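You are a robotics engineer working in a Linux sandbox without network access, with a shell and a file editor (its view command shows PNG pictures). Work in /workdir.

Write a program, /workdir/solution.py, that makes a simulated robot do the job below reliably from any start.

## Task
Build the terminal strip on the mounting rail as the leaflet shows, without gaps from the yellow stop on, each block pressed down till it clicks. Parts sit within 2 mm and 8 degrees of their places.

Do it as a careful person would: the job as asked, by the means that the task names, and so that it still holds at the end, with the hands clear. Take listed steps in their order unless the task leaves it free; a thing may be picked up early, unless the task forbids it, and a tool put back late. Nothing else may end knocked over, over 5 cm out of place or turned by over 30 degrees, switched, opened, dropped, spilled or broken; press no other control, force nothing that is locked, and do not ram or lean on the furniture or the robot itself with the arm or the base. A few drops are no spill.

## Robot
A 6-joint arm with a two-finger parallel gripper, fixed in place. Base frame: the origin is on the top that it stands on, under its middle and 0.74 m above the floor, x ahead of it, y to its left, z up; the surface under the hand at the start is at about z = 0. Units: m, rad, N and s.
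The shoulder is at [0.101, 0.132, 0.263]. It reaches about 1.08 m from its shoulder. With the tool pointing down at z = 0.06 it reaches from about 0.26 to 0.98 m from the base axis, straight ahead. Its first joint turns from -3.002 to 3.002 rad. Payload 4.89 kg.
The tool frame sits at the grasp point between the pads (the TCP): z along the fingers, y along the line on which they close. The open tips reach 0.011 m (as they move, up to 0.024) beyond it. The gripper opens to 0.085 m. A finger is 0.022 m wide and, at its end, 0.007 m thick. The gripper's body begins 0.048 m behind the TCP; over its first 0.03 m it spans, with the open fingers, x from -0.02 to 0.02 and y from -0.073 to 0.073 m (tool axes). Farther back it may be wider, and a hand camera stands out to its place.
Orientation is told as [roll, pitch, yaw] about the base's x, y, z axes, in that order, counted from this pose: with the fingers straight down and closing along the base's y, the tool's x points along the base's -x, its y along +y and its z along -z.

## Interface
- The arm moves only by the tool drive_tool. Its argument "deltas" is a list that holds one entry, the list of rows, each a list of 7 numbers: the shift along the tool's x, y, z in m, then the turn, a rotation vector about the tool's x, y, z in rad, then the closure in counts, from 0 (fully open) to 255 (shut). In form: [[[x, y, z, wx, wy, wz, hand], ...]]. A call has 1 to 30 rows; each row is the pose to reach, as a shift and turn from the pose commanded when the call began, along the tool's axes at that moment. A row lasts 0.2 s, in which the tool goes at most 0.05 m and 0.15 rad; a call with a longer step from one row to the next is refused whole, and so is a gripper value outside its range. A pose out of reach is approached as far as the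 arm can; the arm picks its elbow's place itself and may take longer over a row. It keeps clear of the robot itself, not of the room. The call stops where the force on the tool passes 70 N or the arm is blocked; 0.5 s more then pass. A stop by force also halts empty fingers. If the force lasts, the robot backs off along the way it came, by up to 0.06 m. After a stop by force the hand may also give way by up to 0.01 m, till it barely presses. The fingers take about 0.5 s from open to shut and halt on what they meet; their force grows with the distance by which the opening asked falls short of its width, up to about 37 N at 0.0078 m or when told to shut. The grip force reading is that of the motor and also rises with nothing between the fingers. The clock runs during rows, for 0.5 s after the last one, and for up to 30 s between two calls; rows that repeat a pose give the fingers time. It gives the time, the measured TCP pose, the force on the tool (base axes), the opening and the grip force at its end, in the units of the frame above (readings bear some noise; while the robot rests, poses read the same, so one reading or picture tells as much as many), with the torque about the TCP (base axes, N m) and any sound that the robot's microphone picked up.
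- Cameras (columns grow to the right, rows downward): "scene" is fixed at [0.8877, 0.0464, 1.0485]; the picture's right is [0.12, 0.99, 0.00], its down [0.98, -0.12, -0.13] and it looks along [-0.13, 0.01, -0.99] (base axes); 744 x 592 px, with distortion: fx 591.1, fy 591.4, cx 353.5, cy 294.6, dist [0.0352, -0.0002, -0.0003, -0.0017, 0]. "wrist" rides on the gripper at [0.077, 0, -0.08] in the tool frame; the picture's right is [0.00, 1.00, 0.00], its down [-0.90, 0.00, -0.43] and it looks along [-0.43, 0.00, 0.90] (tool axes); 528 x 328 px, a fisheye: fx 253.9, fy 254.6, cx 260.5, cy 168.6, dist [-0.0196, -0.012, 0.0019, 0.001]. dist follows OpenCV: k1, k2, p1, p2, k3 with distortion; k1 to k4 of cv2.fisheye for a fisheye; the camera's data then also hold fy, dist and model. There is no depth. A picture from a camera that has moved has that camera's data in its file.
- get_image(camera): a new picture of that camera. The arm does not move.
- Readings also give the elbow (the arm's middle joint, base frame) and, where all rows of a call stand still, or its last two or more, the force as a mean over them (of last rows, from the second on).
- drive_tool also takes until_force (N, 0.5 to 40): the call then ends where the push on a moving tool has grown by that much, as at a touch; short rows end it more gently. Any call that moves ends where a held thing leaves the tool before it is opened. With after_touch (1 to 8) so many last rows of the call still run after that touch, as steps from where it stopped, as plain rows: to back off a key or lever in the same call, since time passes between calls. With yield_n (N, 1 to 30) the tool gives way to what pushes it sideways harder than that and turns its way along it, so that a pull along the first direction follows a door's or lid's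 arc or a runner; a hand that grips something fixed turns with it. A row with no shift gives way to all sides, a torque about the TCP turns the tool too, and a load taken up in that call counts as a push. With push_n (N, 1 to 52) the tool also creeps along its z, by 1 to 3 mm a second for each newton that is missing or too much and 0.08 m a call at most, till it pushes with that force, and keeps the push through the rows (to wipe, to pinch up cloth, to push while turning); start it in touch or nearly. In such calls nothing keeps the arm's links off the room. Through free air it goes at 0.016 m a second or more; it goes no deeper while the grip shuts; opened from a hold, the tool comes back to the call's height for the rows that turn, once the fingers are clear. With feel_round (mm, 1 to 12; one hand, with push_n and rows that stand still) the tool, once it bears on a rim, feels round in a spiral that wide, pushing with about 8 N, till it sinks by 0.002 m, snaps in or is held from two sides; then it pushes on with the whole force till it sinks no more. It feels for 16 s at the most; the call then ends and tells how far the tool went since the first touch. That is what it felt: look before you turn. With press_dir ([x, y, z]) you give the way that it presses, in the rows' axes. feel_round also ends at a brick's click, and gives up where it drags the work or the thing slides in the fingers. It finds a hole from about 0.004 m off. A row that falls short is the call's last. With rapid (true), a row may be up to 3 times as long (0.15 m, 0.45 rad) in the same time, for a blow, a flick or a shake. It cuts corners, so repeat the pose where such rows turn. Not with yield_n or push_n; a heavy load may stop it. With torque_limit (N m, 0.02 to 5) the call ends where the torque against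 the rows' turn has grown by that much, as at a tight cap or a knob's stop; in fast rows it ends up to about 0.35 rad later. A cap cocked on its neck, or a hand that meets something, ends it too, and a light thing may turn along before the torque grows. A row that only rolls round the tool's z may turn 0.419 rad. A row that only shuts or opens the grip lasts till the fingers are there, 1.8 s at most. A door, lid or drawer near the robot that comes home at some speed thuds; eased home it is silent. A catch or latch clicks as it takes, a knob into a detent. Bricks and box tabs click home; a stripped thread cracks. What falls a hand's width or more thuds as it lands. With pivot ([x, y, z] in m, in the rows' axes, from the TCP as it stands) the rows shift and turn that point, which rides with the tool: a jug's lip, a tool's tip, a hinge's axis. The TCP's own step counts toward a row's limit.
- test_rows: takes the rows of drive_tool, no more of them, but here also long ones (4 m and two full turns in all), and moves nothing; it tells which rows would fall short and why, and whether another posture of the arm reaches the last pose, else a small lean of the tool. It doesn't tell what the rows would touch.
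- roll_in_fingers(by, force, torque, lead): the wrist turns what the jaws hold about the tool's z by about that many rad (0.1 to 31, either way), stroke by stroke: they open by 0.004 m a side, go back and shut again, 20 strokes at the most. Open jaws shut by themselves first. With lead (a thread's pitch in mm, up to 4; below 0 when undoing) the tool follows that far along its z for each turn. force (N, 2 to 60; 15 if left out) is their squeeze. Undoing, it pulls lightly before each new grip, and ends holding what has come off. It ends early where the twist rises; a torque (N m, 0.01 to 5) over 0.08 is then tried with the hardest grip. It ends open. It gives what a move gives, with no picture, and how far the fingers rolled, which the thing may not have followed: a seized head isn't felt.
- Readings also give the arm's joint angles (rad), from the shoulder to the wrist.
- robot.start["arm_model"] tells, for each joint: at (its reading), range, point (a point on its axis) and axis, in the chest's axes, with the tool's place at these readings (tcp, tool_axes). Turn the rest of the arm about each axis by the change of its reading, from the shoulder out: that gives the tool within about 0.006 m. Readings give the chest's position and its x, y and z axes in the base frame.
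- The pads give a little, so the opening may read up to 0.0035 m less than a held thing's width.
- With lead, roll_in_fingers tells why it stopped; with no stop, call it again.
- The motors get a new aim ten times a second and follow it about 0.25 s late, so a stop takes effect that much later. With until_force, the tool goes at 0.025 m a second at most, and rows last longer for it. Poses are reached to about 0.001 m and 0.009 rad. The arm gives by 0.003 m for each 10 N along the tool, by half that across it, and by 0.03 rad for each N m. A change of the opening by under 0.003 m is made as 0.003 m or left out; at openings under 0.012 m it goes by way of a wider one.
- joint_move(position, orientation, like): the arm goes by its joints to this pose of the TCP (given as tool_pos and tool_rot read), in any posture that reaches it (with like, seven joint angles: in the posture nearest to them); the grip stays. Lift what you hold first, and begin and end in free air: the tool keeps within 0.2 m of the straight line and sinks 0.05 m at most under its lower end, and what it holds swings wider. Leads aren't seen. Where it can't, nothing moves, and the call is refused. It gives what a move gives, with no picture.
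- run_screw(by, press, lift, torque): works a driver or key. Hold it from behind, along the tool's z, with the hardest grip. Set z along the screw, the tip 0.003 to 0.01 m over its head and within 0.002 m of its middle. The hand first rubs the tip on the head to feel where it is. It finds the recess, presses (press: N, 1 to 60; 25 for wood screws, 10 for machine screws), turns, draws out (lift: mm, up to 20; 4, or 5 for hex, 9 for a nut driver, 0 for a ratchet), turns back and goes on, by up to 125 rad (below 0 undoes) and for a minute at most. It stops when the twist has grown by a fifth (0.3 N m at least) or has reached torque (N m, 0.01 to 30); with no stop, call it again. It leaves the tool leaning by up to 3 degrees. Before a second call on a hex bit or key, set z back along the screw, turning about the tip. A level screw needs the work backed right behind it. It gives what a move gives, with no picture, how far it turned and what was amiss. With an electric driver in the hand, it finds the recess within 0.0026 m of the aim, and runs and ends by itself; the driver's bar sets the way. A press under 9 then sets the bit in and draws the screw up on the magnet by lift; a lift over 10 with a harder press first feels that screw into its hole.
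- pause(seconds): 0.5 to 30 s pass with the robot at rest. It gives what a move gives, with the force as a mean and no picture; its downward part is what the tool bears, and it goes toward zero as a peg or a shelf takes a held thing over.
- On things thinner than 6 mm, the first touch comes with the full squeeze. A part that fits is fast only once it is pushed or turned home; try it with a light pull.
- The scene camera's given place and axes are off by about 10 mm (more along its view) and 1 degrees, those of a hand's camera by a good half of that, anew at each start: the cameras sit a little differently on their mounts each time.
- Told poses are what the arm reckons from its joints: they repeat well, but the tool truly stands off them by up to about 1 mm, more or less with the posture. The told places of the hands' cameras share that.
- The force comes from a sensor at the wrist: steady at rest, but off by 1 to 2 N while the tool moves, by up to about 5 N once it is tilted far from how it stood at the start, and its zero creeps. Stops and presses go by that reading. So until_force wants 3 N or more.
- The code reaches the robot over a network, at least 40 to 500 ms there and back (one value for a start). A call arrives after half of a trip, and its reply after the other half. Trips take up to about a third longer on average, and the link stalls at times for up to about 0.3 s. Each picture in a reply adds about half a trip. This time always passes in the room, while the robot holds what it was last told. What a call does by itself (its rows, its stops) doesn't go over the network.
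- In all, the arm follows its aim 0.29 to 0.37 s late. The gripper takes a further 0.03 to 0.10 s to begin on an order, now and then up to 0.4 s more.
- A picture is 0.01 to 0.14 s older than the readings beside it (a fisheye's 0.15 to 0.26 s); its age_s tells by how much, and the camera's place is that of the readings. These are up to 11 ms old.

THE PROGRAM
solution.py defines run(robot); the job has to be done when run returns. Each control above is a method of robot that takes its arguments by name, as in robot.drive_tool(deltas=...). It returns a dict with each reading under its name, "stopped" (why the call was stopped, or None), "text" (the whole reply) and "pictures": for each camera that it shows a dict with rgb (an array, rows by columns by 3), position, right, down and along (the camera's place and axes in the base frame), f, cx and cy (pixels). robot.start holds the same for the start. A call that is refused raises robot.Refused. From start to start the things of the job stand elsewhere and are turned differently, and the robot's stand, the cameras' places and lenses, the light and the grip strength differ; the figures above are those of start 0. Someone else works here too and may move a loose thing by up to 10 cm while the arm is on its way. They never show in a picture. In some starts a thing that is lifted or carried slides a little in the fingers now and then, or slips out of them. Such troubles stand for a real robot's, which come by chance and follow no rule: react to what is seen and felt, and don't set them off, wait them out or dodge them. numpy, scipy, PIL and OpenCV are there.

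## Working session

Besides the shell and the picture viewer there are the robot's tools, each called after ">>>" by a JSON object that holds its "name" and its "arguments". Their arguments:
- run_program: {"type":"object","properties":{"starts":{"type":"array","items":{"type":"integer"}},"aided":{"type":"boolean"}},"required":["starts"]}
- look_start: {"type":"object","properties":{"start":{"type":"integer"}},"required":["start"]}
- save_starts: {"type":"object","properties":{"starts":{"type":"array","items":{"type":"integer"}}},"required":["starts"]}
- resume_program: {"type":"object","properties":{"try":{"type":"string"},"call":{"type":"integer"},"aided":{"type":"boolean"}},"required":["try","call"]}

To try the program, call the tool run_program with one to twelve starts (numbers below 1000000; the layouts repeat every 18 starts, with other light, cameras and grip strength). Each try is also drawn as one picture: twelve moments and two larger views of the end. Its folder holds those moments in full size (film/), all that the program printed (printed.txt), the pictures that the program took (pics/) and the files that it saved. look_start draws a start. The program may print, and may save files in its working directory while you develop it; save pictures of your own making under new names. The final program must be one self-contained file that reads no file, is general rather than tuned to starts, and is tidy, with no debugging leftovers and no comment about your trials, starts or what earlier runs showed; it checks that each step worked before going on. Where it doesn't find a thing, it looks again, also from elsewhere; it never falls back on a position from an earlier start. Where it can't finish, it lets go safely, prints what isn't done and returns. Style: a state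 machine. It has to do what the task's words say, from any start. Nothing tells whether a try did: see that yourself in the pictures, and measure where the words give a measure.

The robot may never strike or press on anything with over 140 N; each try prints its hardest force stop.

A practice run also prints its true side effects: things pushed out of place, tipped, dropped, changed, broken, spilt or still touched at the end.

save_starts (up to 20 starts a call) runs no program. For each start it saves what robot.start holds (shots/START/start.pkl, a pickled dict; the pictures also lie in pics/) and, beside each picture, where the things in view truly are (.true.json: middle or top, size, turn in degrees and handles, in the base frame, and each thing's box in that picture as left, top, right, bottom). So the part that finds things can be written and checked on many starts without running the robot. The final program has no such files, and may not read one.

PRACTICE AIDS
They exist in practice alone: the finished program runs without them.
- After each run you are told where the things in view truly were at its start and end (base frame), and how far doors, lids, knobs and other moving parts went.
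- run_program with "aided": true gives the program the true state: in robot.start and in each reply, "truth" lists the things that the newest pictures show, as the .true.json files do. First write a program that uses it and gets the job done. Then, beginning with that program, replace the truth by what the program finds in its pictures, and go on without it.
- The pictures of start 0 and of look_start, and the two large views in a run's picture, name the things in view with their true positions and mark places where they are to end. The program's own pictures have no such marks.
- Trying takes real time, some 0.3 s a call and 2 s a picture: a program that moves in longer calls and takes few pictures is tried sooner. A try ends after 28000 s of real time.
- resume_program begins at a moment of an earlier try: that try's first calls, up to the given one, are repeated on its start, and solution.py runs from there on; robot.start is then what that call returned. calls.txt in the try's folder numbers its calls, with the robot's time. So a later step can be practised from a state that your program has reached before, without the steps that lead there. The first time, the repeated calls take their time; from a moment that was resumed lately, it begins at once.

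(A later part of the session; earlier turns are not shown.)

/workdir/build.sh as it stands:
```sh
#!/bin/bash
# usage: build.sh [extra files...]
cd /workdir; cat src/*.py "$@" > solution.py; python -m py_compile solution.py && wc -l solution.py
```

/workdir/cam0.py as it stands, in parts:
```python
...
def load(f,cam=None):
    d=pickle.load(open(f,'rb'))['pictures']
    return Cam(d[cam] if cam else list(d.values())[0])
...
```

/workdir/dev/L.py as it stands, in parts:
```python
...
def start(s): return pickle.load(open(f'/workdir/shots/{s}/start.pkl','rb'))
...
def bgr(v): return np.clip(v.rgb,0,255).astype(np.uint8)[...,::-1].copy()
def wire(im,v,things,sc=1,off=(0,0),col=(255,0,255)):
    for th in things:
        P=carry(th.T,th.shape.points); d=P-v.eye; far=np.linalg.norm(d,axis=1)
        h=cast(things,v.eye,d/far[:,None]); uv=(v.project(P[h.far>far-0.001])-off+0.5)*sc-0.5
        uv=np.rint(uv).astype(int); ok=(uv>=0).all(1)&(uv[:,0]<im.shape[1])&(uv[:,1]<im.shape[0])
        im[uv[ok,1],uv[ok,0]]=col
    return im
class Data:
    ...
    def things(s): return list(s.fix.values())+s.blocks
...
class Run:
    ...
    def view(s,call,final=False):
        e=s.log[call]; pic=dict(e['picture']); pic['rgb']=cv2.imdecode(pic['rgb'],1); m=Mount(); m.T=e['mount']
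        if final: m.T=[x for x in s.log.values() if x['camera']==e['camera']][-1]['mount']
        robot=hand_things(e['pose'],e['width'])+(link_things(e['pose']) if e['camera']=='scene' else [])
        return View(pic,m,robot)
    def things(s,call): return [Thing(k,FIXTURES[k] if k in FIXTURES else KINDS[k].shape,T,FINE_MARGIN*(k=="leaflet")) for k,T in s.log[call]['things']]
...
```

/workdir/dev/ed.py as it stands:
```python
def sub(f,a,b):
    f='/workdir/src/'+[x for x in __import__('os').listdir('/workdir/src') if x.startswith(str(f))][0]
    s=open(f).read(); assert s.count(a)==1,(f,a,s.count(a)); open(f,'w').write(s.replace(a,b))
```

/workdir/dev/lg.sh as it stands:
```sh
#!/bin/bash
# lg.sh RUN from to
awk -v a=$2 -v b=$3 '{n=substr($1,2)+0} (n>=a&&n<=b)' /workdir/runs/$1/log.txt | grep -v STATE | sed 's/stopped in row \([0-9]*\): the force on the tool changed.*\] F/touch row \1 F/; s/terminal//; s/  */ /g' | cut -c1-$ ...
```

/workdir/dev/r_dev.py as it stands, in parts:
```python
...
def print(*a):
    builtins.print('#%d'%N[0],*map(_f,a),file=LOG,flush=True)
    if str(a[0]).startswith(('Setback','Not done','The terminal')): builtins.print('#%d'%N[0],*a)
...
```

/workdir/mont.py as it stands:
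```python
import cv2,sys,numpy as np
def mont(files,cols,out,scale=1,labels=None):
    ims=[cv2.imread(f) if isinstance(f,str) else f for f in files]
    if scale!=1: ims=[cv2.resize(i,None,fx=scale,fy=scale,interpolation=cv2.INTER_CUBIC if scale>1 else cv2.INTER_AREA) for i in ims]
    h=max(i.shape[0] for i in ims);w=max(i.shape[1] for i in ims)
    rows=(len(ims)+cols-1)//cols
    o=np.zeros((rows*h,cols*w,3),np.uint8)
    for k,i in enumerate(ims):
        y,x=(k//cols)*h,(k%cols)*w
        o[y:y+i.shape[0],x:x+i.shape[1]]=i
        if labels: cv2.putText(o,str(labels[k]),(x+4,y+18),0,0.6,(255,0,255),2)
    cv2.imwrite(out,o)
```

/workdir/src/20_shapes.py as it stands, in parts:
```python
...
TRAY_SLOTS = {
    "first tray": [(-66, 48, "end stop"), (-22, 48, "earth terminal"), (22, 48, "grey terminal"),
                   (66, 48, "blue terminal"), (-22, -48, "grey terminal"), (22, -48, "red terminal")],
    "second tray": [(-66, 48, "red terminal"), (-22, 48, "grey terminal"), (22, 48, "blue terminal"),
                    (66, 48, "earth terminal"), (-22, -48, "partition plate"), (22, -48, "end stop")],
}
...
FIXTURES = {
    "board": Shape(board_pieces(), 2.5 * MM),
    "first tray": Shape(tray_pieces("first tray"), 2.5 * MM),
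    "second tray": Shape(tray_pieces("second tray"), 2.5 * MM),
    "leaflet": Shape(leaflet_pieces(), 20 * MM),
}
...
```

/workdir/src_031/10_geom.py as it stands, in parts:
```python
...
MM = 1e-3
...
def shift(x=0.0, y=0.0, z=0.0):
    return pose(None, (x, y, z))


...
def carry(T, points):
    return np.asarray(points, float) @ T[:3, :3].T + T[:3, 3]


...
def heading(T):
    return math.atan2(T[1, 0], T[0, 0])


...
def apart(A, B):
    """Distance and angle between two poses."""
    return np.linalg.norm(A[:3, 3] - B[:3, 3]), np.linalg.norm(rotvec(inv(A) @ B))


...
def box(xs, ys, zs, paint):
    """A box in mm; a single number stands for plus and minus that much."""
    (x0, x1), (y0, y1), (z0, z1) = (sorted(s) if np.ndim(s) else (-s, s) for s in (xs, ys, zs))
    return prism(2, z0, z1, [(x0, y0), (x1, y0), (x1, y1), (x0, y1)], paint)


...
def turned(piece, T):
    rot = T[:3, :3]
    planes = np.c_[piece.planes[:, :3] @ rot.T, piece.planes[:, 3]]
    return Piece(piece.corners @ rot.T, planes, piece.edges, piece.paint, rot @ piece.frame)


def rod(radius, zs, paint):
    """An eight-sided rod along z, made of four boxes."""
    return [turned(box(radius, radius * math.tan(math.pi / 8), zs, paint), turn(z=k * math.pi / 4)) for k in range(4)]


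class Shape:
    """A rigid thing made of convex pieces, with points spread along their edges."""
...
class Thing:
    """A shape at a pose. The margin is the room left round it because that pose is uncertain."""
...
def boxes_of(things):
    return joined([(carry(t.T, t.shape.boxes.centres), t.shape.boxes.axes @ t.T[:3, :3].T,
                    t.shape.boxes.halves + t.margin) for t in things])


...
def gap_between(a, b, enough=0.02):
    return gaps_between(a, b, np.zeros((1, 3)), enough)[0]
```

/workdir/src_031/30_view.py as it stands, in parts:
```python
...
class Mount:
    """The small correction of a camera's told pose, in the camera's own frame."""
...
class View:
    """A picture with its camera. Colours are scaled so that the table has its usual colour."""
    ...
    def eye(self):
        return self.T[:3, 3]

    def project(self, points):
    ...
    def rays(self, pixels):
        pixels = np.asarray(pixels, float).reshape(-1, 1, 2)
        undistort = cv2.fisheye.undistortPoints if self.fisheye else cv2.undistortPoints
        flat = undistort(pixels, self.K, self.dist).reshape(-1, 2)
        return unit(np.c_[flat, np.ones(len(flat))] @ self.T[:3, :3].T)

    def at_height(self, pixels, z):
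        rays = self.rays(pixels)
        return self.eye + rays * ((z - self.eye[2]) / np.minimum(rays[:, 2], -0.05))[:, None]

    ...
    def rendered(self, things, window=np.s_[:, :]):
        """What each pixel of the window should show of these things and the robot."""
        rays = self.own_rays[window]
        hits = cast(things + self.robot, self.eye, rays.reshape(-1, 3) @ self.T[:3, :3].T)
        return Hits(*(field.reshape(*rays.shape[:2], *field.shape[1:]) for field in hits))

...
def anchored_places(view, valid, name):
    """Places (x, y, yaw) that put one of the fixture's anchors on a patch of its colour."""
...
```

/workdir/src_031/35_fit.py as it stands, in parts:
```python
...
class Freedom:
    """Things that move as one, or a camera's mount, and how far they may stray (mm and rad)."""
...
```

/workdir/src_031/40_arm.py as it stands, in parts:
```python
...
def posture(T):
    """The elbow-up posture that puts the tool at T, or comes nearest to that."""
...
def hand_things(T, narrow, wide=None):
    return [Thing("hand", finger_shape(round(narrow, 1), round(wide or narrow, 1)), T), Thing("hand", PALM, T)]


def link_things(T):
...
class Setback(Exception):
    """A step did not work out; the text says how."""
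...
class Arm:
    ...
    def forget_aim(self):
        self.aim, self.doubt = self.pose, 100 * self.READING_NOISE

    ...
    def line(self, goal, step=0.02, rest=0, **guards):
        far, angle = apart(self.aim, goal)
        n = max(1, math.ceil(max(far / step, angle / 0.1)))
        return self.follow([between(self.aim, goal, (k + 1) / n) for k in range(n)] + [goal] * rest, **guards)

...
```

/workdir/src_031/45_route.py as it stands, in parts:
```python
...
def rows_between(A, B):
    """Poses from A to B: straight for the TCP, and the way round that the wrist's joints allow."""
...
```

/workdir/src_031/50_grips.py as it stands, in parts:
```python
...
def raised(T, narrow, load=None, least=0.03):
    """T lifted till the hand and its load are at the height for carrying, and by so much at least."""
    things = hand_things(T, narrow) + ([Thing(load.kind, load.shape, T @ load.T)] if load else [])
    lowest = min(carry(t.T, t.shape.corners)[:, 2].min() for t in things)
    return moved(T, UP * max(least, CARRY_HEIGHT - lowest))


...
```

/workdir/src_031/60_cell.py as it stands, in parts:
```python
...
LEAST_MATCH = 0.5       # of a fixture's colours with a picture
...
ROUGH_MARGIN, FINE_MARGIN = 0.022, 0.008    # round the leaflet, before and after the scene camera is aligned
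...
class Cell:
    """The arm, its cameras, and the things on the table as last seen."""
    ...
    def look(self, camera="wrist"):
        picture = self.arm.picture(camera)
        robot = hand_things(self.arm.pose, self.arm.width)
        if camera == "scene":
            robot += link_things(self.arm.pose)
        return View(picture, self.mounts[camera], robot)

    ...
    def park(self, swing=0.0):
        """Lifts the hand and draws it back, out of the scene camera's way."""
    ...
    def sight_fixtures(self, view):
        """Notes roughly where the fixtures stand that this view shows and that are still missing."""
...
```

>>> {"name": "save_starts", "arguments": {"starts": [240,241,242,243,244,245,246,247,248,249,250,251,252,253,254,255,256,257,258,259]}}

```text
shots/240: start.pkl, pics/000_scene.true.json, pics/000_wrist.true.json
shots/241: start.pkl, pics/000_scene.true.json, pics/000_wrist.true.json
shots/242: start.pkl, pics/000_scene.true.json, pics/000_wrist.true.json
shots/243: start.pkl, pics/000_scene.true.json, pics/000_wrist.true.json
shots/244: start.pkl, pics/000_scene.true.json, pics/000_wrist.true.json
shots/245: start.pkl, pics/000_scene.true.json, pics/000_wrist.true.json
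shots/246: start.pkl, pics/000_scene.true.json, pics/000_wrist.true.json
shots/247: start.pkl, pics/000_scene.true.json, pics/000_wrist.true.json
shots/248: start.pkl, pics/000_scene.true.json, pics/000_wrist.true.json
shots/249: start.pkl, pics/000_scene.true.json, pics/000_wrist.true.json
shots/250: start.pkl, pics/000_scene.true.json, pics/000_wrist.true.json
shots/251: start.pkl, pics/000_scene.true.json, pics/000_wrist.true.json
shots/252: start.pkl, pics/000_scene.true.json, pics/000_wrist.true.json
shots/253: start.pkl, pics/000_scene.true.json, pics/000_wrist.true.json
shots/254: start.pkl, pics/000_scene.true.json, pics/000_wrist.true.json
shots/255: start.pkl, pics/000_scene.true.json, pics/000_wrist.true.json
shots/256: start.pkl, pics/000_scene.true.json, pics/000_wrist.true.json
shots/257: start.pkl, pics/000_scene.true.json, pics/000_wrist.true.json
shots/258: start.pkl, pics/000_scene.true.json, pics/000_wrist.true.json
shots/259: start.pkl, pics/000_scene.true.json, pics/000_wrist.true.json
```

```bash
cd /workdir && python - <<'EOF'
import sys; sys.path.insert(0,'dev')
from ed import sub
sub('20','''"paper": (215, 205, 182), "ink": (62, 62, 42), "print": (130, 128, 102),''','''"paper": (208, 198, 180), "ink": (68, 66, 48), "print": (128, 124, 104),''')
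sub('30','''def search_fixture(view, name, others=(), near=None):
    """The best pose of a fixture in one picture, and its score (1 is perfect).

    What the other things cover is left out; near is a rough pose, if one is known.
    """
    valid = view.valid & (view.rendered(list(others)).thing < 0)
    random = np.random.default_rng(0)
    if near is None:
        places = anchored_places(view, valid, name)
    else:
        places = [*near[:2, 3], heading(near)] + random.uniform(-1, 1, (1500, 3)) * [0.05, 0.05, 0.15]
    pixel = view.eye[2] / view.K[0, 0]
''','''def places_round(T, leeway=(0.05, 0.05, 0.15), count=1500):
    """Places (x, y, yaw) scattered round a rough pose, along its own axes."""
    steps = np.random.default_rng(0).uniform(-1, 1, (count, 3)) * leeway
    return np.c_[carry(T, steps * (1, 1, 0))[:, :2], heading(T) + steps[:, 2]]


def search_fixture(view, name, others=(), places=None):
    """The best pose of a fixture in one picture, and its score (1 is perfect).

    What the other things cover is left out. The search starts from these places, or else from its anchors.
    """
    valid = view.valid & (view.rendered(list(others)).thing < 0)
    if places is None:
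        places = anchored_places(view, valid, name)
    random = np.random.default_rng(0)
    pixel = view.eye[2] / view.K[0, 0]
''')
sub('30','''        features = np.c_[places[:, :2] / 0.02, np.cos(places[:, 2]) / 0.2, np.sin(places[:, 2]) / 0.2]
''','''        features = np.c_[places[:, :2] / (FIXTURES[name].radius / 6), np.cos(places[:, 2]) * 5, np.sin(places[:, 2]) * 5]
''')
sub('30','''np.c_[places[:, :2] / (FIXTURES[name].radius / 6), np.cos(places[:, 2]) * 5, np.sin(places[:, 2]) * 5]''',
 '''np.c_[6 * places[:, :2] / FIXTURES[name].radius, 5 * np.cos(places[:, 2]), 5 * np.sin(places[:, 2])]''')
sub('60','search_fixture(view, name, near=T)','search_fixture(view, name, places=places_round(T))')
sub('60','''        leaflet.T, leaflet.margin = search_fixture(view, "leaflet", near=leaflet.T)[0], FINE_MARGIN
''','''        leaflet.T, leaflet.margin = search_fixture(view, "leaflet", places=places_round(leaflet.T))[0], FINE_MARGIN
''')
sub('60','''LEAST_MATCH = 0.5       # of a fixture's colours with a picture
''','''LEAST_MATCH = 0.5       # of a fixture's colours with a picture
LEAFLET_MATCH = 0.57    # stricter, since the leaflet is not measured from close by afterwards
''')
EOF
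grep -n -A12 "def sight_fixtures" src/60_cell.py; cat dev/t_fix.py | head -40
```

```text
92:    def sight_fixtures(self, view):
93-        """Notes roughly where the fixtures stand that this view shows and that are still missing."""
94-        for name in ("first tray", "second tray", "board", "leaflet"):
95-            if name not in self.fixtures:
96-                T, score = search_fixture(view, name, self.things())
97-                trace("sight", name, round(score, 2))
98-                if score > LEAST_MATCH:
99-                    self.fixtures[name] = Thing(name, FIXTURES[name], T, ROUGH_MARGIN * (name == "leaflet"))
100-
101-    def measure_board(self):
102-        """Looks at the board from all round. This fixes its pose and the wrist camera's mount."""
103-        board, mount = self.fixtures["board"], Freedom([self.mounts["wrist"]], 8, 0.015)
104-        stand = Freedom([board], (40, 40, 1), (0.002, 0.002, 0.1))
from L import *
for s in range(36):
    d=start(s); tt=true_trays(s); line=f'{s:2d}'; t0=time.time()
    a=Arm(type('R',(),dict(start=d)))
    v=View(d['pictures']['scene'],Mount(),hand_things(a.pose,85)+link_things(posture(a.pose))); r={}
    for n in ('first tray','second tray','board','leaflet'):
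        T,sc=search_fixture(v,n,[Thing(k,FIXTURES[k],t) for k,t in r.items()]); r[n]=T
        line+=f' | {n[:6]} {sc:.2f}'
        if n in tt: line+=' %4.0f %3.0f'%(apart(T,tt[n])[0]*1e3,np.degrees(apart(T,tt[n])[1]))
        if n=='leaflet':
            q=inv(r['board'])@T; line+=' %4.0f %4.0f %3.0f'%(q[0,3]*1e3,q[1,3]*1e3,np.degrees(heading(q)))
    print(line,'%.1fs'%(time.time()-t0))
```

```bash
cd /workdir && python - <<'EOF'
import sys; sys.path.insert(0,'dev')
from ed import sub
sub('60','''        for name in ("first tray", "second tray", "board", "leaflet"):
            if name not in self.fixtures:
                T, score = search_fixture(view, name, self.things())
                trace("sight", name, round(score, 2))
                if score > LEAST_MATCH:
                    self.fixtures[name] = Thing(name, FIXTURES[name], T, ROUGH_MARGIN * (name == "leaflet"))
''','''        for name in (*TRAY_SLOTS, "board"):
            if name not in self.fixtures:
                T, score = search_fixture(view, name, self.things())
                trace("sight", name, round(score, 2))
                if score > LEAST_MATCH:
                    self.fixtures[name] = Thing(name, FIXTURES[name], T)
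        if "leaflet" not in self.fixtures and "board" in self.fixtures:
            behind_board = places_round(self.fixtures["board"].T @ shift(y=0.25), (0.25, 0.15, 0.5), 8000)
            T, score = max((search_fixture(view, "leaflet", self.things(), places) for places in (None, behind_board)),
                           key=lambda found: found[1])
            trace("sight", "leaflet", round(score, 2))
            if score > LEAFLET_MATCH:
                self.fixtures["leaflet"] = Thing("leaflet", FIXTURES["leaflet"], T, ROUGH_MARGIN)
''')
EOF
cat > dev/t_fix.py <<'EOF'
exec(open('dev/L.py').read())
ims,data=pickle.load(open('dev/leaf.pkl','rb'))
ref={int(d.split('start')[1])%18:f for d,_,f in data}
ss=sorted(int(x) for x in os.listdir('shots'))[int(sys.argv[1])::2]
for s in ss:
    d=start(s); line=f'{s:3d}'; t0=time.time()
    cell=Cell(type('R',(),dict(start=d))); a=cell.arm
    v=View(d['pictures']['scene'],Mount(),hand_things(a.pose,85)+link_things(a.pose))
    sc={}
    def trace(_,n,x): sc[n]=x
    cell.sight_fixtures(v); bad=False
    for n in ('first tray','second tray','board','leaflet'):
        line+=f' | {n[:6]} {sc.get(n,0):.2f}'
        if n in cell.fixtures:
            e,an=apart(cell.fixtures[n].T,ref[s%18][n]); line+=' %4.0f %3.0f'%(e*1e3,np.degrees(an)); bad|=e>0.045 or an>0.1
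        else: line+='  missing'
    print(line,'%.1fs'%(time.time()-t0),'WRONG'*bool(bad),flush=True)
EOF
export OMP_NUM_THREADS=1 OPENBLAS_NUM_THREADS=1; (python dev/t_fix.py 0 > v/f0.txt &  python dev/t_fix.py 1 > v/f1.txt; wait); sort -n v/f0.txt v/f1.txt > v/f.txt; wc -l v/f.txt; grep -E "WRONG|missing" v/f.txt; echo; head -8 v/f.txt; for k in first second board leafle; do grep -o "$k *[0-9.]*" v/f.txt | awk '{print $2}' | sort -n | head -8 | tr '\n' ' '; echo $k; done
```

```text
96 v/f.txt
 13 | first  0.75   30   1 | second 0.30  missing | board 0.72   28   0 | leafle 0.65   31   1 4.4s 
 26 | first  0.82   18   0 | second 0.30  missing | board 0.82   19   0 | leafle 0.74   16   0 4.0s 
217 | first  0.81    9   0 | second 0.48  missing | board 0.70   12   1 | leafle 0.75   11   1 4.0s 
224 | first  0.80   12   0 | second 0.46  missing | board 0.80   13   0 | leafle 0.76   20   1 4.0s 
250 | first  0.71   49   2 | second 0.68   36   2 | board 0.81   42   1 | leafle 0.76   37   2 3.9s WRONG
254 | first  0.79   13   1 | second 0.48  missing | board 0.81   17   1 | leafle 0.79   18   1 3.9s 
258 | first  0.49  missing | second 0.75   26   0 | board 0.43  missing | leafle 0.00  missing 2.1s 

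  0 | first  0.72   18   1 | second 0.77   16   0 | board 0.82   16   0 | leafle 0.75   19   1 4.3s 
  1 | first  0.64    4   1 | second 0.62   12   1 | board 0.63   13   0 | leafle 0.76   23   2 4.3s 
  2 | first  0.77   19   0 | second 0.69   19   1 | board 0.70   18   1 | leafle 0.78   18   1 3.9s 
  3 | first  0.72   23   1 | second 0.71   22   2 | board 0.76   23   0 | leafle 0.63   28   0 4.2s 
  4 | first  0.74   32   1 | second 0.76   36   0 | board 0.81   33   1 | leafle 0.73   35   1 3.8s 
  5 | first  0.77   16   1 | second 0.68   12   1 | board 0.81   13   0 | leafle 0.74   14   0 3.9s 
  6 | first  0.63   16   0 | second 0.83    7   1 | board 0.83    6   1 | leafle 0.76    3   1 3.7s 
  7 | first  0.74   20   1 | second 0.75   17   1 | board 0.83   18   0 | leafle 0.77   18   0 3.7s 
0.49 0.63 0.63 0.64 0.64 0.64 0.64 0.65 first
0.30 0.30 0.46 0.48 0.48 0.58 0.60 0.61 second
0.43 0.58 0.58 0.58 0.63 0.69 0.70 0.70 board
0.00 0.61 0.61 0.63 0.63 0.64 0.65 0.65 leafle
```

```bash
cd /workdir && python - <<'EOF'
import sys; sys.path.insert(0,'dev')
from ed import sub
sub('60','''        """Looks at the board from all round. This fixes its pose and the wrist camera's mount."""
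        board, mount = self.fixtures["board"], Freedom([self.mounts["wrist"]], 8, 0.015)
        stand = Freedom([board], (40, 40, 1), (0.002, 0.002, 0.1))
''','''        """Looks at the board from all round. This fixes its pose and the wrist camera's mount.

        The other fixtures move along with the board, since their rough poses share its error.
        """
        board, mount = self.fixtures["board"], Freedom([self.mounts["wrist"]], 8, 0.015)
        stand = Freedom([board, *self.things(without=board)], (40, 40, 1), (0.002, 0.002, 0.1))
''')
sub('60','''        self.dismissed = []

''','''        self.dismissed = []
        self.knocked = False    # whether a move through free air met something

''')
sub('60','''                        raise Setback(f"the move was stopped: {self.arm.stopped}")
''','''                        self.knocked = "left the tool" not in self.arm.stopped
                        raise Setback(f"the move was stopped: {self.arm.stopped}")
''')
sub('60','''    def measure_board(self):
''','''    def resight_leaflet(self):
        """The leaflet is the only tall thing, so after a knock in free air its place is in doubt."""
        before, self.knocked = self.fixtures.pop("leaflet", None), False
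        with contextlib.suppress(Setback):
            self.park()
            self.sight_fixtures(self.look("scene"))
        if before:
            self.fixtures.setdefault("leaflet", before)

    def measure_board(self):
''')
sub('60','for reach in (0.36, 0.5) for rise','for reach in (0.4, 0.5) for rise')
sub('70','''        arm.line(raised(arm.aim, arm.width, cell.held, least=0), step=0.01, free=True)
        if not cell.held:
            return self.choose
''','''        arm.line(raised(arm.aim, arm.width, cell.held, least=0), step=0.01, free=True)
        if cell.knocked:
            cell.resight_leaflet()
        if not cell.held:
            return self.choose
''')
EOF
cat > dev/r_knock.py <<'EOF'

class TestJob(Job):
    def __init__(self, robot):
        super().__init__(robot)
        arm, cell = self.arm, self.cell; orig = arm.follow; n = Counter()
        def follow(poses, free=False, **g):
            ok = orig(poses, free, **g)
            if free and len(poses) > 8 and ok and len(cell.measured) == 4:
                n[bool(cell.held)] += 1
                if n[bool(cell.held)] == 2:
                    print("FAKE STOP", bool(cell.held), cell.fixtures["leaflet"].T[:3, 3])
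                    arm.stopped = "pretended: the force on the tool passed its limit"; arm.forget_aim(); return False
            return ok
        arm.follow = follow
EOF
grep -h -o "'stopped in row [0-9]*: [a-z ]*" runs/*/log.txt | sed 's/row [0-9]*//' | sort | uniq -c; ./build.sh dev/r_knock.py dev/r_dev.py
```

```text
     18 'stopped in : it sank and bears again
      4 'stopped in : the force on the tool passed its limit at 
     29 'stopped in : the held thing left the tool
2223 solution.py
```

>>> {"name": "run_program", "arguments": {"starts": [113,250,258], "aided": true}}

```text
start 113: the program ran to its end; ended at 724 s after 380 calls; force stops 0; side effects: none; picture: runs/036_start113/film.png
truly, at the start (base frame, m): jumper bridge middle [0.276, -0.812, 0.014], turned -118.0 degrees; white group marker middle [0.29, -0.574, 0.015], turned -137.0 degrees; jumper bridge middle [0.337, -0.451, 0.014], turned -163.0 degrees; yellow group marker middle [0.422, -0.337, 0.015], turned -55.0 degrees; end stop middle [0.464, -0.868, 0.03], turned 95.0 degrees; grey terminal middle [0.456, -0.78, 0.033], turned 95.0 degrees; grey terminal middle [0.555, -0.816, 0.033], turned 95.0 degrees; grey terminal middle [0.34, -0.306, 0.033], turned 124.0 degrees; earth terminal middle [0.46, -0.824, 0.033], turned 95.0 degrees; partition plate middle [0.419, -0.252, 0.037], turned 124.0 degrees; red terminal middle [0.552, -0.772, 0.033], turned 95.0 degrees; red terminal middle [0.365, -0.342, 0.033], turned 124.0 degrees; blue terminal middle [0.452, -0.737, 0.033], turned 95.0 degrees; blue terminal middle [0.315, -0.27, 0.033], turned 124.0 degrees; earth terminal middle [0.29, -0.234, 0.033], turned 124.0 degrees; end stop middle [0.394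, -0.216, 0.03], turned 124.0 degrees
truly, at the end (base frame, m): jumper bridge middle [0.41, -0.538, 0.072], turned -90.0 degrees; white group marker middle [0.41, -0.608, 0.067], turned -90.0 degrees; jumper bridge middle [0.41, -0.514, 0.072], turned 90.0 degrees; yellow group marker middle [0.41, -0.484, 0.067], turned -90.0 degrees; end stop middle [0.41, -0.484, 0.044], turned 90.0 degrees; grey terminal middle [0.41, -0.597, 0.046], turned 90.0 degrees; grey terminal middle [0.41, -0.572, 0.046], turned 91.0 degrees; grey terminal middle [0.41, -0.585, 0.046], turned 90.0 degrees; earth terminal middle [0.41, -0.495, 0.046], turned 90.0 degrees; partition plate middle [0.41, -0.552, 0.051], turned 90.0 degrees; red terminal middle [0.41, -0.532, 0.046], turned 90.0 degrees; red terminal middle [0.41, -0.544, 0.046], turned 90.0 degrees; blue terminal middle [0.41, -0.519, 0.046], turned 90.0 degrees; blue terminal middle [0.41, -0.507, 0.046], turned 90.0 degrees; earth terminal middle [0.41, -0.56, 0.046], turned -90.0 degrees; end stop middle [0.41, -0.608, 0.044], turned 89.0 degrees
#32 Setback: the move was stopped: pretended: the force on the tool passed its limit
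#98 Setback: the move was stopped: pretended: the force on the tool passed its limit
#380 The terminal strip is built.

start 250: the program ran to its end; ended at 817 s after 386 calls; force stops 0; side effects: none; picture: runs/036_start250/film.png
truly, at the start (base frame, m): jumper bridge middle [0.713, 0.687, 0.014], turned 1.0 degrees; white group marker middle [0.644, 0.322, 0.005], turned 133.0 degrees; jumper bridge middle [0.593, 0.133, 0.014], turned 170.0 degrees; yellow group marker middle [0.266, 0.283, 0.015], turned 64.0 degrees; end stop middle [0.834, 0.505, 0.03], turned -151.0 degrees; grey terminal middle [0.757, 0.462, 0.033], turned -151.0 degrees; grey terminal middle [0.748, 0.567, 0.033], turned -151.0 degrees; grey terminal middle [0.527, 0.125, 0.033], turned -120.0 degrees; earth terminal middle [0.795, 0.483, 0.033], turned -151.0 degrees; partition plate middle [0.444, 0.174, 0.037], turned -120.0 degrees; red terminal middle [0.71, 0.546, 0.033], turned -151.0 degrees; red terminal middle [0.549, 0.163, 0.033], turned -120.0 degrees; blue terminal middle [0.719, 0.44, 0.033], turned -151.0 degrees; blue terminal middle [0.504, 0.088, 0.033], turned -120.0 degrees; earth terminal middle [0.482, 0.05, 0.033], turned -120.0 degrees; end stop middle [0.422, 0.136, 0.03], turned -120.0 degrees
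truly, at the end (base frame, m): jumper bridge middle [0.533, 0.335, 0.072], turned -135.0 degrees; white group marker middle [0.6, 0.401, 0.067], turned -135.0 degrees; jumper bridge middle [0.551, 0.352, 0.072], turned -135.0 degrees; yellow group marker middle [0.512, 0.314, 0.067], turned 45.0 degrees; end stop middle [0.512, 0.314, 0.044], turned -135.0 degrees; grey terminal middle [0.592, 0.394, 0.046], turned -135.0 degrees; grey terminal middle [0.583, 0.385, 0.046], turned -135.0 degrees; grey terminal middle [0.575, 0.377, 0.046], turned -135.0 degrees; earth terminal middle [0.566, 0.368, 0.046], turned -135.0 degrees; partition plate middle [0.56, 0.362, 0.051], turned -135.0 degrees; red terminal middle [0.554, 0.356, 0.046], turned -135.0 degrees; red terminal middle [0.546, 0.348, 0.046], turned -135.0 degrees; blue terminal middle [0.537, 0.339, 0.046], turned -135.0 degrees; blue terminal middle [0.528, 0.33, 0.046], turned -135.0 degrees; earth terminal middle [0.52, 0.322, 0.046], turned -135.0 degrees; end stop middle [0.6, 0.402, 0.044], turned -135.0 degrees
#32 Setback: the move was stopped: pretended: the force on the tool passed its limit
#98 Setback: the move was stopped: pretended: the force on the tool passed its limit
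#386 The terminal strip is built.

start 258: the program ran to its end; ended at 666 s after 371 calls; force stops 0; side effects: none; picture: runs/036_start258/film.png
truly, at the start (base frame, m): jumper bridge middle [0.544, -0.271, 0.014], turned -47.0 degrees; white group marker middle [0.417, -0.107, 0.015], turned 155.0 degrees; jumper bridge middle [0.651, -0.309, 0.014], turned -34.0 degrees; yellow group marker middle [0.78, -0.15, 0.015], turned -60.0 degrees; end stop middle [0.601, 0.114, 0.03], turned -61.0 degrees; grey terminal middle [0.643, 0.037, 0.033], turned -61.0 degrees; grey terminal middle [0.538, 0.029, 0.033], turned -61.0 degrees; grey terminal middle [0.87, -0.289, 0.033], turned -54.0 degrees; earth terminal middle [0.622, 0.075, 0.033], turned -61.0 degrees; partition plate middle [0.793, -0.345, 0.037], turned -54.0 degrees; red terminal middle [0.559, -0.009, 0.033], turned -61.0 degrees; red terminal middle [0.844, -0.253, 0.033], turned -54.0 degrees; blue terminal middle [0.665, -0.002, 0.033], turned -61.0 degrees; blue terminal middle [0.896, -0.324, 0.033], turned -54.0 degrees; earth terminal middle [0.922, -0.36, 0.033], turned -54.0 degrees; end stop middle [0.819, -0.381, 0.03], turned -54.0 degrees
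truly, at the end (base frame, m): jumper bridge middle [0.673, -0.192, 0.072], turned -45.0 degrees; white group marker middle [0.624, -0.142, 0.067], turned 135.0 degrees; jumper bridge middle [0.69, -0.209, 0.072], turned -45.0 degrees; yellow group marker middle [0.712, -0.23, 0.067], turned -45.0 degrees; end stop middle [0.712, -0.23, 0.044], turned -45.0 degrees; grey terminal middle [0.649, -0.168, 0.046], turned -45.0 degrees; grey terminal middle [0.64, -0.159, 0.046], turned -45.0 degrees; grey terminal middle [0.632, -0.15, 0.046], turned -45.0 degrees; earth terminal middle [0.657, -0.176, 0.046], turned -45.0 degrees; partition plate middle [0.663, -0.182, 0.051], turned -45.0 degrees; red terminal middle [0.678, -0.197, 0.046], turned -45.0 degrees; red terminal middle [0.669, -0.188, 0.046], turned -45.0 degrees; blue terminal middle [0.695, -0.214, 0.046], turned -45.0 degrees; blue terminal middle [0.686, -0.205, 0.046], turned -45.0 degrees; earth terminal middle [0.704, -0.222, 0.046], turned -45.0 degrees; end stop middle [0.624, -0.143, 0.044], turned -45.0 degrees
#29 Setback: the move was stopped: pretended: the force on the tool passed its limit
#79 Setback: the move was stopped: pretended: the force on the tool passed its limit
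#371 The terminal strip is built.
```

```bash
cd /workdir && grep -h -E "out of reach|FAKE|sight leaflet" runs/036*/log.txt | cut -c1-170; python - <<'EOF'
exec(open('dev/L.py').read())
r=Run('036_start250')
for c in sorted(r.log)[1:15]:
    print(c,[T[:2,3].round(4).tolist() for k,T in r.log[c]['things'] if k=='leaflet'],end=' ')
print()
print([cv2.imread(f).shape for f in sorted(glob.glob('runs/031_start113/film/*'))[::11]])
EOF
cat runs/031_start113/printed.txt | head; cat > dev/moved.py <<'EOF'
import sys,glob,cv2,numpy as np
sift=cv2.SIFT_create(contrastThreshold=0.03)
for d in sorted(sum((glob.glob(f'/workdir/runs/{a}*') for a in sys.argv[1:]),[])):
    fs=sorted(glob.glob(d+'/film/*'))
    a,b=(cv2.resize(cv2.imread(f,0),None,fx=2,fy=2,interpolation=cv2.INTER_CUBIC) for f in (fs[0],fs[-1]))
    (ka,da),(kb,db)=sift.detectAndCompute(a,None),sift.detectAndCompute(b,None)
    m=[x for x,y in cv2.BFMatcher().knnMatch(da,db,k=2) if x.distance<0.55*y.distance]
    p=np.array([ka[x.queryIdx].pt for x in m]); q=np.array([kb[x.trainIdx].pt for x in m]); e=np.linalg.norm(p-q,axis=1)/2
    small=(e>0.6)&(e<25)
    print(d.split('/')[-1],'matches',len(m),'still',(e<=0.6).sum(),'shifted 0.6-25px',small.sum(),'far',(e>=25).sum(), '<<<' if (e<=0.6).mean()<0.75 else '')
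EOF
python dev/moved.py 029 030 031 032 036
```

```text
#2    reply 4.4 ["out of reach, approached as far as the arm can: row 9 (row 9: the arm would meet the robot's body; short by 0.01 m and 0.087 rad)"] F [0.1, 0.4, 0.3] w 
#3 sight leaflet 0.76
#32 FAKE STOP False [ 0.155 -0.453  0.   ]
#36 sight leaflet 0.72
#98 FAKE STOP True [ 0.155 -0.453  0.   ]
#102 sight leaflet 0.71
#2    reply 4.5 ["out of reach, approached as far as the arm can: row 10 (row 10: the arm would meet the robot's body; short by 0.017 m and 0.122 rad)"] F [0.3, 0.1, 0.0]
#3 sight leaflet 0.76
#32 FAKE STOP False [0.799 0.236 0.   ]
#36 sight leaflet 0.78
#98 FAKE STOP True [0.8   0.235 0.   ]
#102 sight leaflet 0.78
#3 sight leaflet 0.78
#29 FAKE STOP False [0.845 0.014 0.   ]
#33 sight leaflet 0.78
#79 FAKE STOP True [0.844 0.015 0.   ]
#83 sight leaflet 0.78
5 [[0.7644, 0.2189]] 7 [[0.7966, 0.2382]] 9 [[0.7985, 0.2404]] 11 [[0.7981, 0.2395]] 13 [[0.798, 0.2396]] 15 [[0.7975, 0.2399]] 17 [[0.7974, 0.2398]] 19 [[0.7976, 0.2398]] 21 [[0.7976, 0.2398]] 23 [[0.7976, 0.2398]] 25 [[0.7976, 0.2398]] 27 [[0.7993, 0.2362]] 29 [[0.7993, 0.2362]] 31 [[0.7993, 0.2362]] 
[(400, 640, 3), (400, 640, 3)]
Setback: the move was stopped: stopped in row 24: the force on the tool passed its limit at 89 N (the readings are from after the stop); the commanded pose is now the measured one
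Setback: the move was stopped: stopped in row 7: the force on the tool passed its limit at 70 N (the readings are from after the stop); the commanded pose is now the measured one
Setback: the move was stopped: stopped in row 16: the force on the tool passed its limit at 70 N (the readings are from after the stop); the commanded pose is now the measured one
The terminal strip is built.
029_start54 matches 746 still 737 shifted 0.6-25px 8 far 1 
029_start55 matches 803 still 802 shifted 0.6-25px 1 far 0 
029_start56 matches 1002 still 996 shifted 0.6-25px 2 far 4 
029_start57 matches 948 still 944 shifted 0.6-25px 1 far 3 
029_start58 matches 939 still 931 shifted 0.6-25px 5 far 3 
029_start59 matches 931 still 929 shifted 0.6-25px 1 far 1 
029_start60 matches 836 still 834 shifted 0.6-25px 1 far 1 
029_start61 matches 828 still 823 shifted 0.6-25px 2 far 3 
029_start62 matches 583 still 577 shifted 0.6-25px 3 far 3 
030_start63 matches 835 still 832 shifted 0.6-25px 2 far 1 
030_start64 matches 342 still 44 shifted 0.6-25px 291 far 7 <<<
030_start65 matches 767 still 757 shifted 0.6-25px 5 far 5 
030_start66 matches 903 still 898 shifted 0.6-25px 3 far 2 
030_start67 matches 746 still 745 shifted 0.6-25px 0 far 1 
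030_start68 matches 1034 still 1026 shifted 0.6-25px 6 far 2 
030_start69 matches 625 still 619 shifted 0.6-25px 4 far 2 
030_start70 matches 873 still 865 shifted 0.6-25px 0 far 8 
030_start71 matches 936 still 929 shifted 0.6-25px 3 far 4 
031_start108 matches 677 still 673 shifted 0.6-25px 3 far 1 
031_start109 matches 871 still 860 shifted 0.6-25px 3 far 8 
031_start110 matches 859 still 854 shifted 0.6-25px 3 far 2 
031_start111 matches 1030 still 1014 shifted 0.6-25px 9 far 7 
031_start112 matches 932 still 925 shifted 0.6-25px 6 far 1 
031_start113 matches 140 still 36 shifted 0.6-25px 3 far 101 <<<
031_start114 matches 1009 still 1005 shifted 0.6-25px 2 far 2 
031_start115 matches 967 still 961 shifted 0.6-25px 3 far 3 
031_start116 matches 829 still 827 shifted 0.6-25px 0 far 2 
032_start113 matches 190 still 38 shifted 0.6-25px 10 far 142 <<<
036_start113 matches 562 still 556 shifted 0.6-25px 1 far 5 
036_start250 matches 950 still 946 shifted 0.6-25px 4 far 0 
036_start258 matches 716 still 713 shifted 0.6-25px 2 far 1 
```

```bash
cd /workdir && python - <<'EOF'
import glob,cv2,numpy as np
fs=sorted(glob.glob('runs/030_start64/film/*'))
sift=cv2.SIFT_create(contrastThreshold=0.03)
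a=cv2.resize(cv2.imread(fs[0],0),None,fx=2,fy=2,interpolation=cv2.INTER_CUBIC); ka,da=sift.detectAndCompute(a,None)
for f in fs[1:]:
    b=cv2.resize(cv2.imread(f,0),None,fx=2,fy=2,interpolation=cv2.INTER_CUBIC); kb,db=sift.detectAndCompute(b,None)
    m=[x for x,y in cv2.BFMatcher().knnMatch(da,db,k=2) if x.distance<0.55*y.distance]
    p=np.array([ka[x.queryIdx].pt for x in m]); q=np.array([kb[x.trainIdx].pt for x in m]); e=np.linalg.norm(p-q,axis=1)/2
    print(f,len(m),np.percentile(e,[25,50,75]).round(1))
ims=[cv2.imread(fs[k]) for k in (0,-1)]
cv2.imwrite('v/a.png',np.hstack(ims))
EOF
grep -n -i -E "setback|reply.*(reach|limit|thud)" runs/030_start64/log.txt | cut -c1-200; bash dev/lg.sh 030_start64 0 70 150 | grep -E "sight|hint|exam|glimpse|scene|plan"
```

```text
runs/030_start64/film/01_27s.png 205 [1.7 3.  4.4]
runs/030_start64/film/02_68s.png 130 [0.5 2.3 4.4]
runs/030_start64/film/03_99s.png 139 [0.4 2.4 4. ]
runs/030_start64/film/04_131s.png 237 [0.8 2.5 4.1]
runs/030_start64/film/05_182s.png 182 [1.3 2.5 4. ]
runs/030_start64/film/06_227s.png 99 [0.6 3.9 5.3]
runs/030_start64/film/07_320s.png 159 [1.4 2.6 4.4]
runs/030_start64/film/08_396s.png 150 [1.5 2.9 4.4]
runs/030_start64/film/09_493s.png 127 [1.9 3.6 4.4]
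runs/030_start64/film/10_677s.png 98 [1.9 3.9 5.3]
runs/030_start64/film/11_729s.png 342 [1.9 3.5 4.8]
#3 sight first tray 0.71
#3 sight second tray 0.77
#3 sight board 0.83
#3 sight leaflet 0.69
#26 scene [-0.009 0.004 -0.018] 0.78
#26 hint red 0.595 [ 0.174 -0.403 0.008]
#28 glimpse jumper [ 0.18 -0.407 0.014] 0.000168 0.478 0.799 []
#30 examined jumper [ 0.18 -0.407 0.014] [0. 0. 1.] 0.000476 0.597 0.824
#30 hint red 0.572 [ 0.652 -0.324 0.009]
#32 glimpse jumper [ 0.653 -0.329 0.014] 0.000231 0.842 0.803 []
#34 examined jumper [ 0.653 -0.329 0.014] [-0.001 -0. 1. ] 0.000397 0.852 0.824
#34 hint yellow 0.547 [ 0.924 -0.304 0.012]
#36 glimpse yellow marker [ 0.927 -0.307 0.014] 0.000426 0.908 0.707 []
#38 examined yellow marker [ 0.927 -0.307 0.014] [-0.002 0. 1. ] 0.000825 0.932 0.779
#38 hint white 0.42 [ 0.57 -0.323 0.013]
#40 glimpse white marker [ 0.566 -0.332 0.015] 0.000216 0.857 0.539 []
#42 examined white marker [ 0.566 -0.333 0.014] [-0.001 -0.001 1. ] 0.000388 0.725 0.538
#44 plan end stop 28 [ 0.1 0. 54.65] 0.00208 0.00353 1.43 [ 0.491 -0.41 0.022] 1
#64 plan grey 28.4 [ 7.1 0. 61.12] 0.00179 0.00353 1.74 [ 0.502 -0.41 0.022] 1
```

View /workdir/v/a.png

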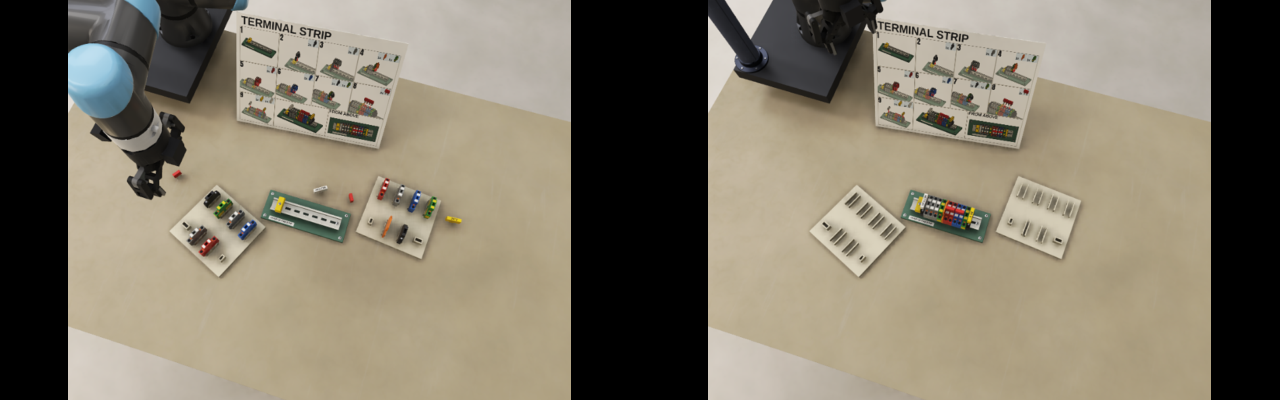

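```bash
cd /workdir && head -16 runs/030_start64/calls.txt | tr '\n' ';'; cat > dev/t.py <<'EOF'
exec(open('dev/L.py').read())
sift=cv2.SIFT_create(contrastThreshold=0.03)
a,b=(cv2.imread(f'runs/030_start64/pics/{n}_scene.png',0) for n in ('000','003'))
(ka,da),(kb,db)=sift.detectAndCompute(a,None),sift.detectAndCompute(b,None)
m=[x for x,y in cv2.BFMatcher().knnMatch(da,db,k=2) if x.distance<0.55*y.distance]
print(np.percentile([np.linalg.norm(np.subtract(ka[x.queryIdx].pt,kb[x.trainIdx].pt)) for x in m],[25,50,75]))
r=Run('030_start64'); calls=sorted(r.log)
L=[t for t in r.things(calls[-1]) if t.kind=='leaflet'][0]; L.margin=0
L0=[t for t in r.things(calls[1]) if t.kind=='leaflet'][0]
print(L.T[:3,3],heading(L.T),L0.T[:3,3],heading(L0.T))
prev=None
for c in calls[:14]:
    T=r.log[c]['pose']; st=posture(T)
    way=[T] if prev is None else rows_between(prev,T)
    g=np.min([[gap_between(boxes_of([t]),boxes_of([L]),0.2) for t in hand_things(P,85)+link_things(P)] for P in way],axis=0)
    print(c,T[:3,3],st.angles,(g*1000).round()); prev=T
EOF
python dev/t.py
```

```text
1 1.5 s drive_tool;2 4.6 s drive_tool;3 4.9 s get_image;4 13.7 s drive_tool;5 14.0 s get_image;6 18.6 s drive_tool;7 18.8 s get_image;8 21.8 s drive_tool;9 22.1 s get_image;10 26.9 s drive_tool;11 27.1 s get_image;12 34.8 s drive_tool;13 37.7 s drive_tool;14 38.0 s get_image;15 41.0 s drive_tool;16 41.2 s get_image;[0.07 0.43 5.36]
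[ 0.48 -0.18  0.  ] 0.14529181671741273 [ 0.47 -0.2   0.  ] 0.16705062731861092
3 [ 0.19 -0.31  0.38] [-1.59  0.   -0.   -0.57] [200. 200.  -9.  26. 200. 200. 200. 200.]
5 [ 0.55 -0.47  0.21] [-0.97  0.   -0.   -2.54] [200. 200.   2.  29. 200. 200. 200. 200.]
7 [ 0.48 -0.41  0.12] [-1.   -0.   -0.   -1.01] [148. 165.  83.  70. 200. 200. 200. 200.]
9 [ 0.64 -0.41  0.11] [-0.71  0.34  0.28 -0.66] [181. 200.  89.  68. 200. 200. 200. 200.]
11 [ 0.61 -0.44  0.11] [-0.92  0.21 -0.16 -2.51] [182. 186.  90.  57. 200. 200. 200. 200.]
14 [ 0.62 -0.41  0.12] [-0.83  0.   -0.    2.31] [172. 174.  90.  57. 200. 200. 200. 200.]
16 [ 0.46 -0.41  0.12] [-1.22 -0.16 -0.41  1.96] [155. 157.  60.  54. 200. 200. 192. 181.]
18 [ 0.49 -0.38  0.11] [-0.89 -0.2   0.16  0.66] [153. 142.  63.  58. 200. 200. 136. 132.]
20 [ 0.32 -0.56  0.17] [-1.35 -0.   -0.   -2.4 ] [200. 151.  38.  34. 200. 200. 146. 142.]
22 [ 0.35 -0.48  0.17] [-1.28 -0.   -0.    0.56] [200. 200.  39.  35. 200. 200. 200. 200.]
24 [ 0.77 -0.38  0.17] [-0.66  0.    0.   -1.96] [190. 200.  56.  53. 200. 200. 200. 200.]
26 [ 0.79 -0.3   0.17] [-0.56  0.    0.    1.01] [153. 165. 109.  81. 200. 200. 200. 200.]
28 [ 0.2  -0.39  0.07] [-1.26 -0.12  0.51  1.32] [111. 107.  54.  48. 200. 135.  91.  79.]
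30 [ 0.21 -0.42  0.08] [-1.29  0.29  0.44  2.18] [111. 109.  49.  42. 200. 141. 110.  97.]
```

```bash
cd /workdir && cat > dev/t.py <<'EOF'
exec(open('dev/L.py').read())
ims,data=pickle.load(open('dev/leaf.pkl','rb'))
ST=Shape([box((-200,170),(-170,170),(0,100),"hand")]+[turned(p,np.eye(4)) for p in []],8*MM)
POST=Shape(rod(25,(100,1000),"hand"),12*MM)
out=[]
for d,mt,f in data:
    if int(d.split('start')[1]) not in (113,64,56,55,60,61): continue
    r=Run(os.path.basename(d)); v=r.view(min(r.log)); v.mount.T=mt
    im=np.clip(bgr(v)*1.0,0,255); im=(255*(im/255)**0.6).astype(np.uint8)
    wire(im,v,[Thing('a',ST,np.eye(4)),Thing('a',POST,shift(-0.1,-0.125))])
    c=np.clip(np.rint(v.project(np.array([0,-0.03,0.1]))).astype(int),[200,190],[744-200,592-190])
    out.append(im[c[1]-190:c[1]+190,c[0]-200:c[0]+200])
    if '113' in d: print(v.at_height([[668,152],[583,243],[645,143]],0.1),v.at_height([[668,152],[583,243],[645,143]],0.04))
cv2.imwrite('v/a.png',np.vstack([np.hstack(out[:3]),np.hstack(out[3:])]))
EOF
python dev/t.py
```

```text
[[-0.07 -0.16  0.1 ]
 [ 0.16 -0.22  0.1 ]
 [-0.06 -0.2   0.1 ]] [[-0.11 -0.14  0.04]
 [ 0.13 -0.21  0.04]
 [-0.11 -0.19  0.04]]
```

View /workdir/v/a.png

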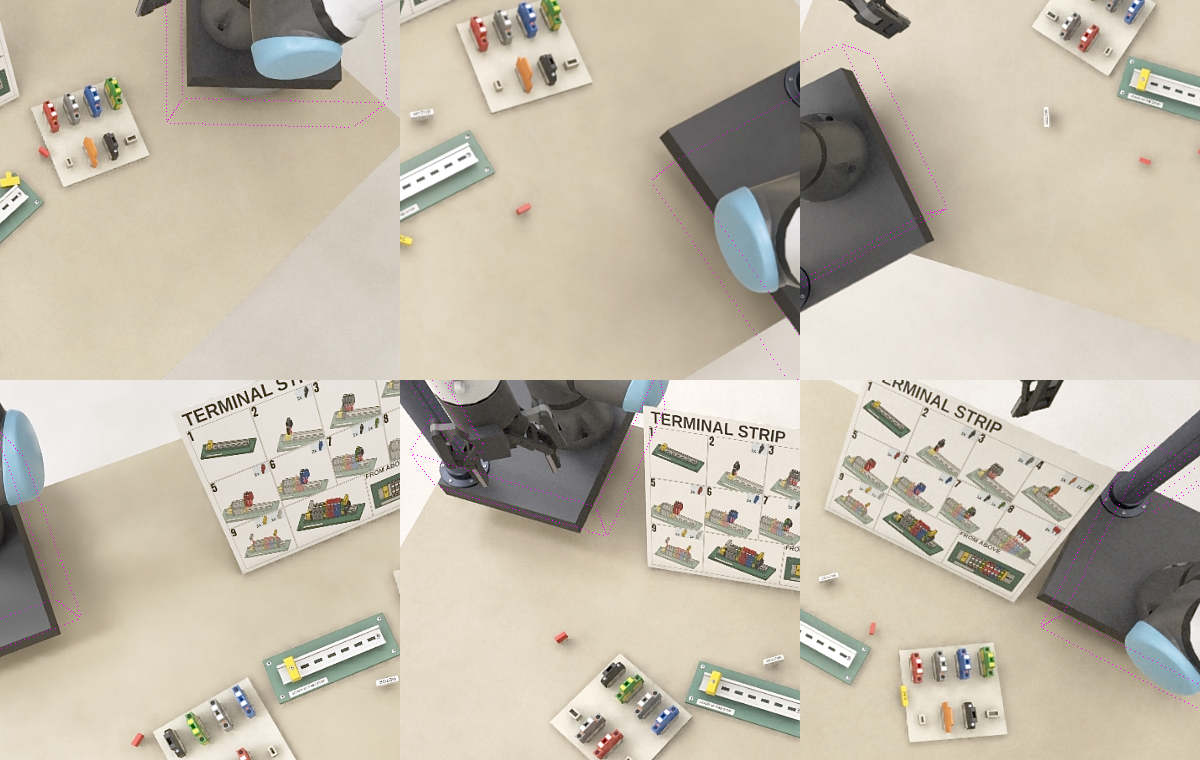

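```bash
cd /workdir && cat > dev/t.py <<'EOF'
exec(open('dev/L.py').read())
ims,data=pickle.load(open('dev/leaf.pkl','rb'))
V=[]
for d,mt,f in data:
    if int(d.split('start')[1]) not in (113,64,56,55,60,61): continue
    r=Run(os.path.basename(d)); v=r.view(min(r.log)); v.mount.T=mt
    c=np.clip(np.rint(v.project(np.array([0,-0.03,0.1]))).astype(int),[200,190],[744-200,592-190])
    V.append((v,c-[200,190]))
def tri(obs):
    A=np.zeros((3,3));b=np.zeros(3)
    for k,(x,y) in obs.items():
        v,o=V[k]; d=v.rays(np.array([x-400*(k%3),y-380*(k//3)])+o)[0]; M=np.eye(3)-np.outer(d,d); A+=M; b+=M@v.eye
    return np.linalg.solve(A,b).round(3)
np.set_printoptions(precision=3)
print('FR',tri({0:(337,80),1:(667,130),2:(922,240),3:(50,635),4:(580,524),5:(1041,594)}))
print('FL',tri({0:(188,77),2:(846,69)}))
print('post',tri({4:(465,469),5:(1124,494)}))
v,o=V[4]; print('RR',v.at_height(np.array([440-400,490-380])+o,0.1)); v,o=V[5]; print('RR',v.at_height(np.array([1108-800,482-380])+o,0.1))
print('post r',np.linalg.norm(np.diff(v.at_height(np.array([[1114-800,481-380],[1136-800,503-380]])+o,0.12),axis=0))/2)
EOF
python dev/t.py; grep -n "TABLE\|link_things\|\"arm\"" src/*.py
```

```text
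FR [-0.015 -0.127 -0.153]
FL [0.156 0.125 0.093]
post [-0.089 -0.169  0.098]
RR [[-0.11  -0.227  0.1  ]]
RR [[-0.095 -0.205  0.1  ]]
post r 0.027268403242544044
src/37_parts.py:232:    unread = [k for k, thing in enumerate(known + view.robot) if thing.kind in ("leaflet", "hand", "arm")]
src/40_arm.py:73:def link_things(T):
src/40_arm.py:81:        things.append(Thing("arm", shape, pose(np.c_[x, np.cross(z, x), z], start)))
src/45_route.py:4:TABLE = Boxes(np.array([[0.6, 0.0, -0.5 - 0.6 * MM]]), np.eye(3)[None], np.array([[2.0, 2.0, 0.5]]))
src/45_route.py:9:    return joined([TABLE] + [boxes_of([t]) for t in things])
src/45_route.py:17:    things = hand_things(T, narrow, wide) + link_things(T)
src/60_cell.py:51:            robot += link_things(self.arm.pose)
```

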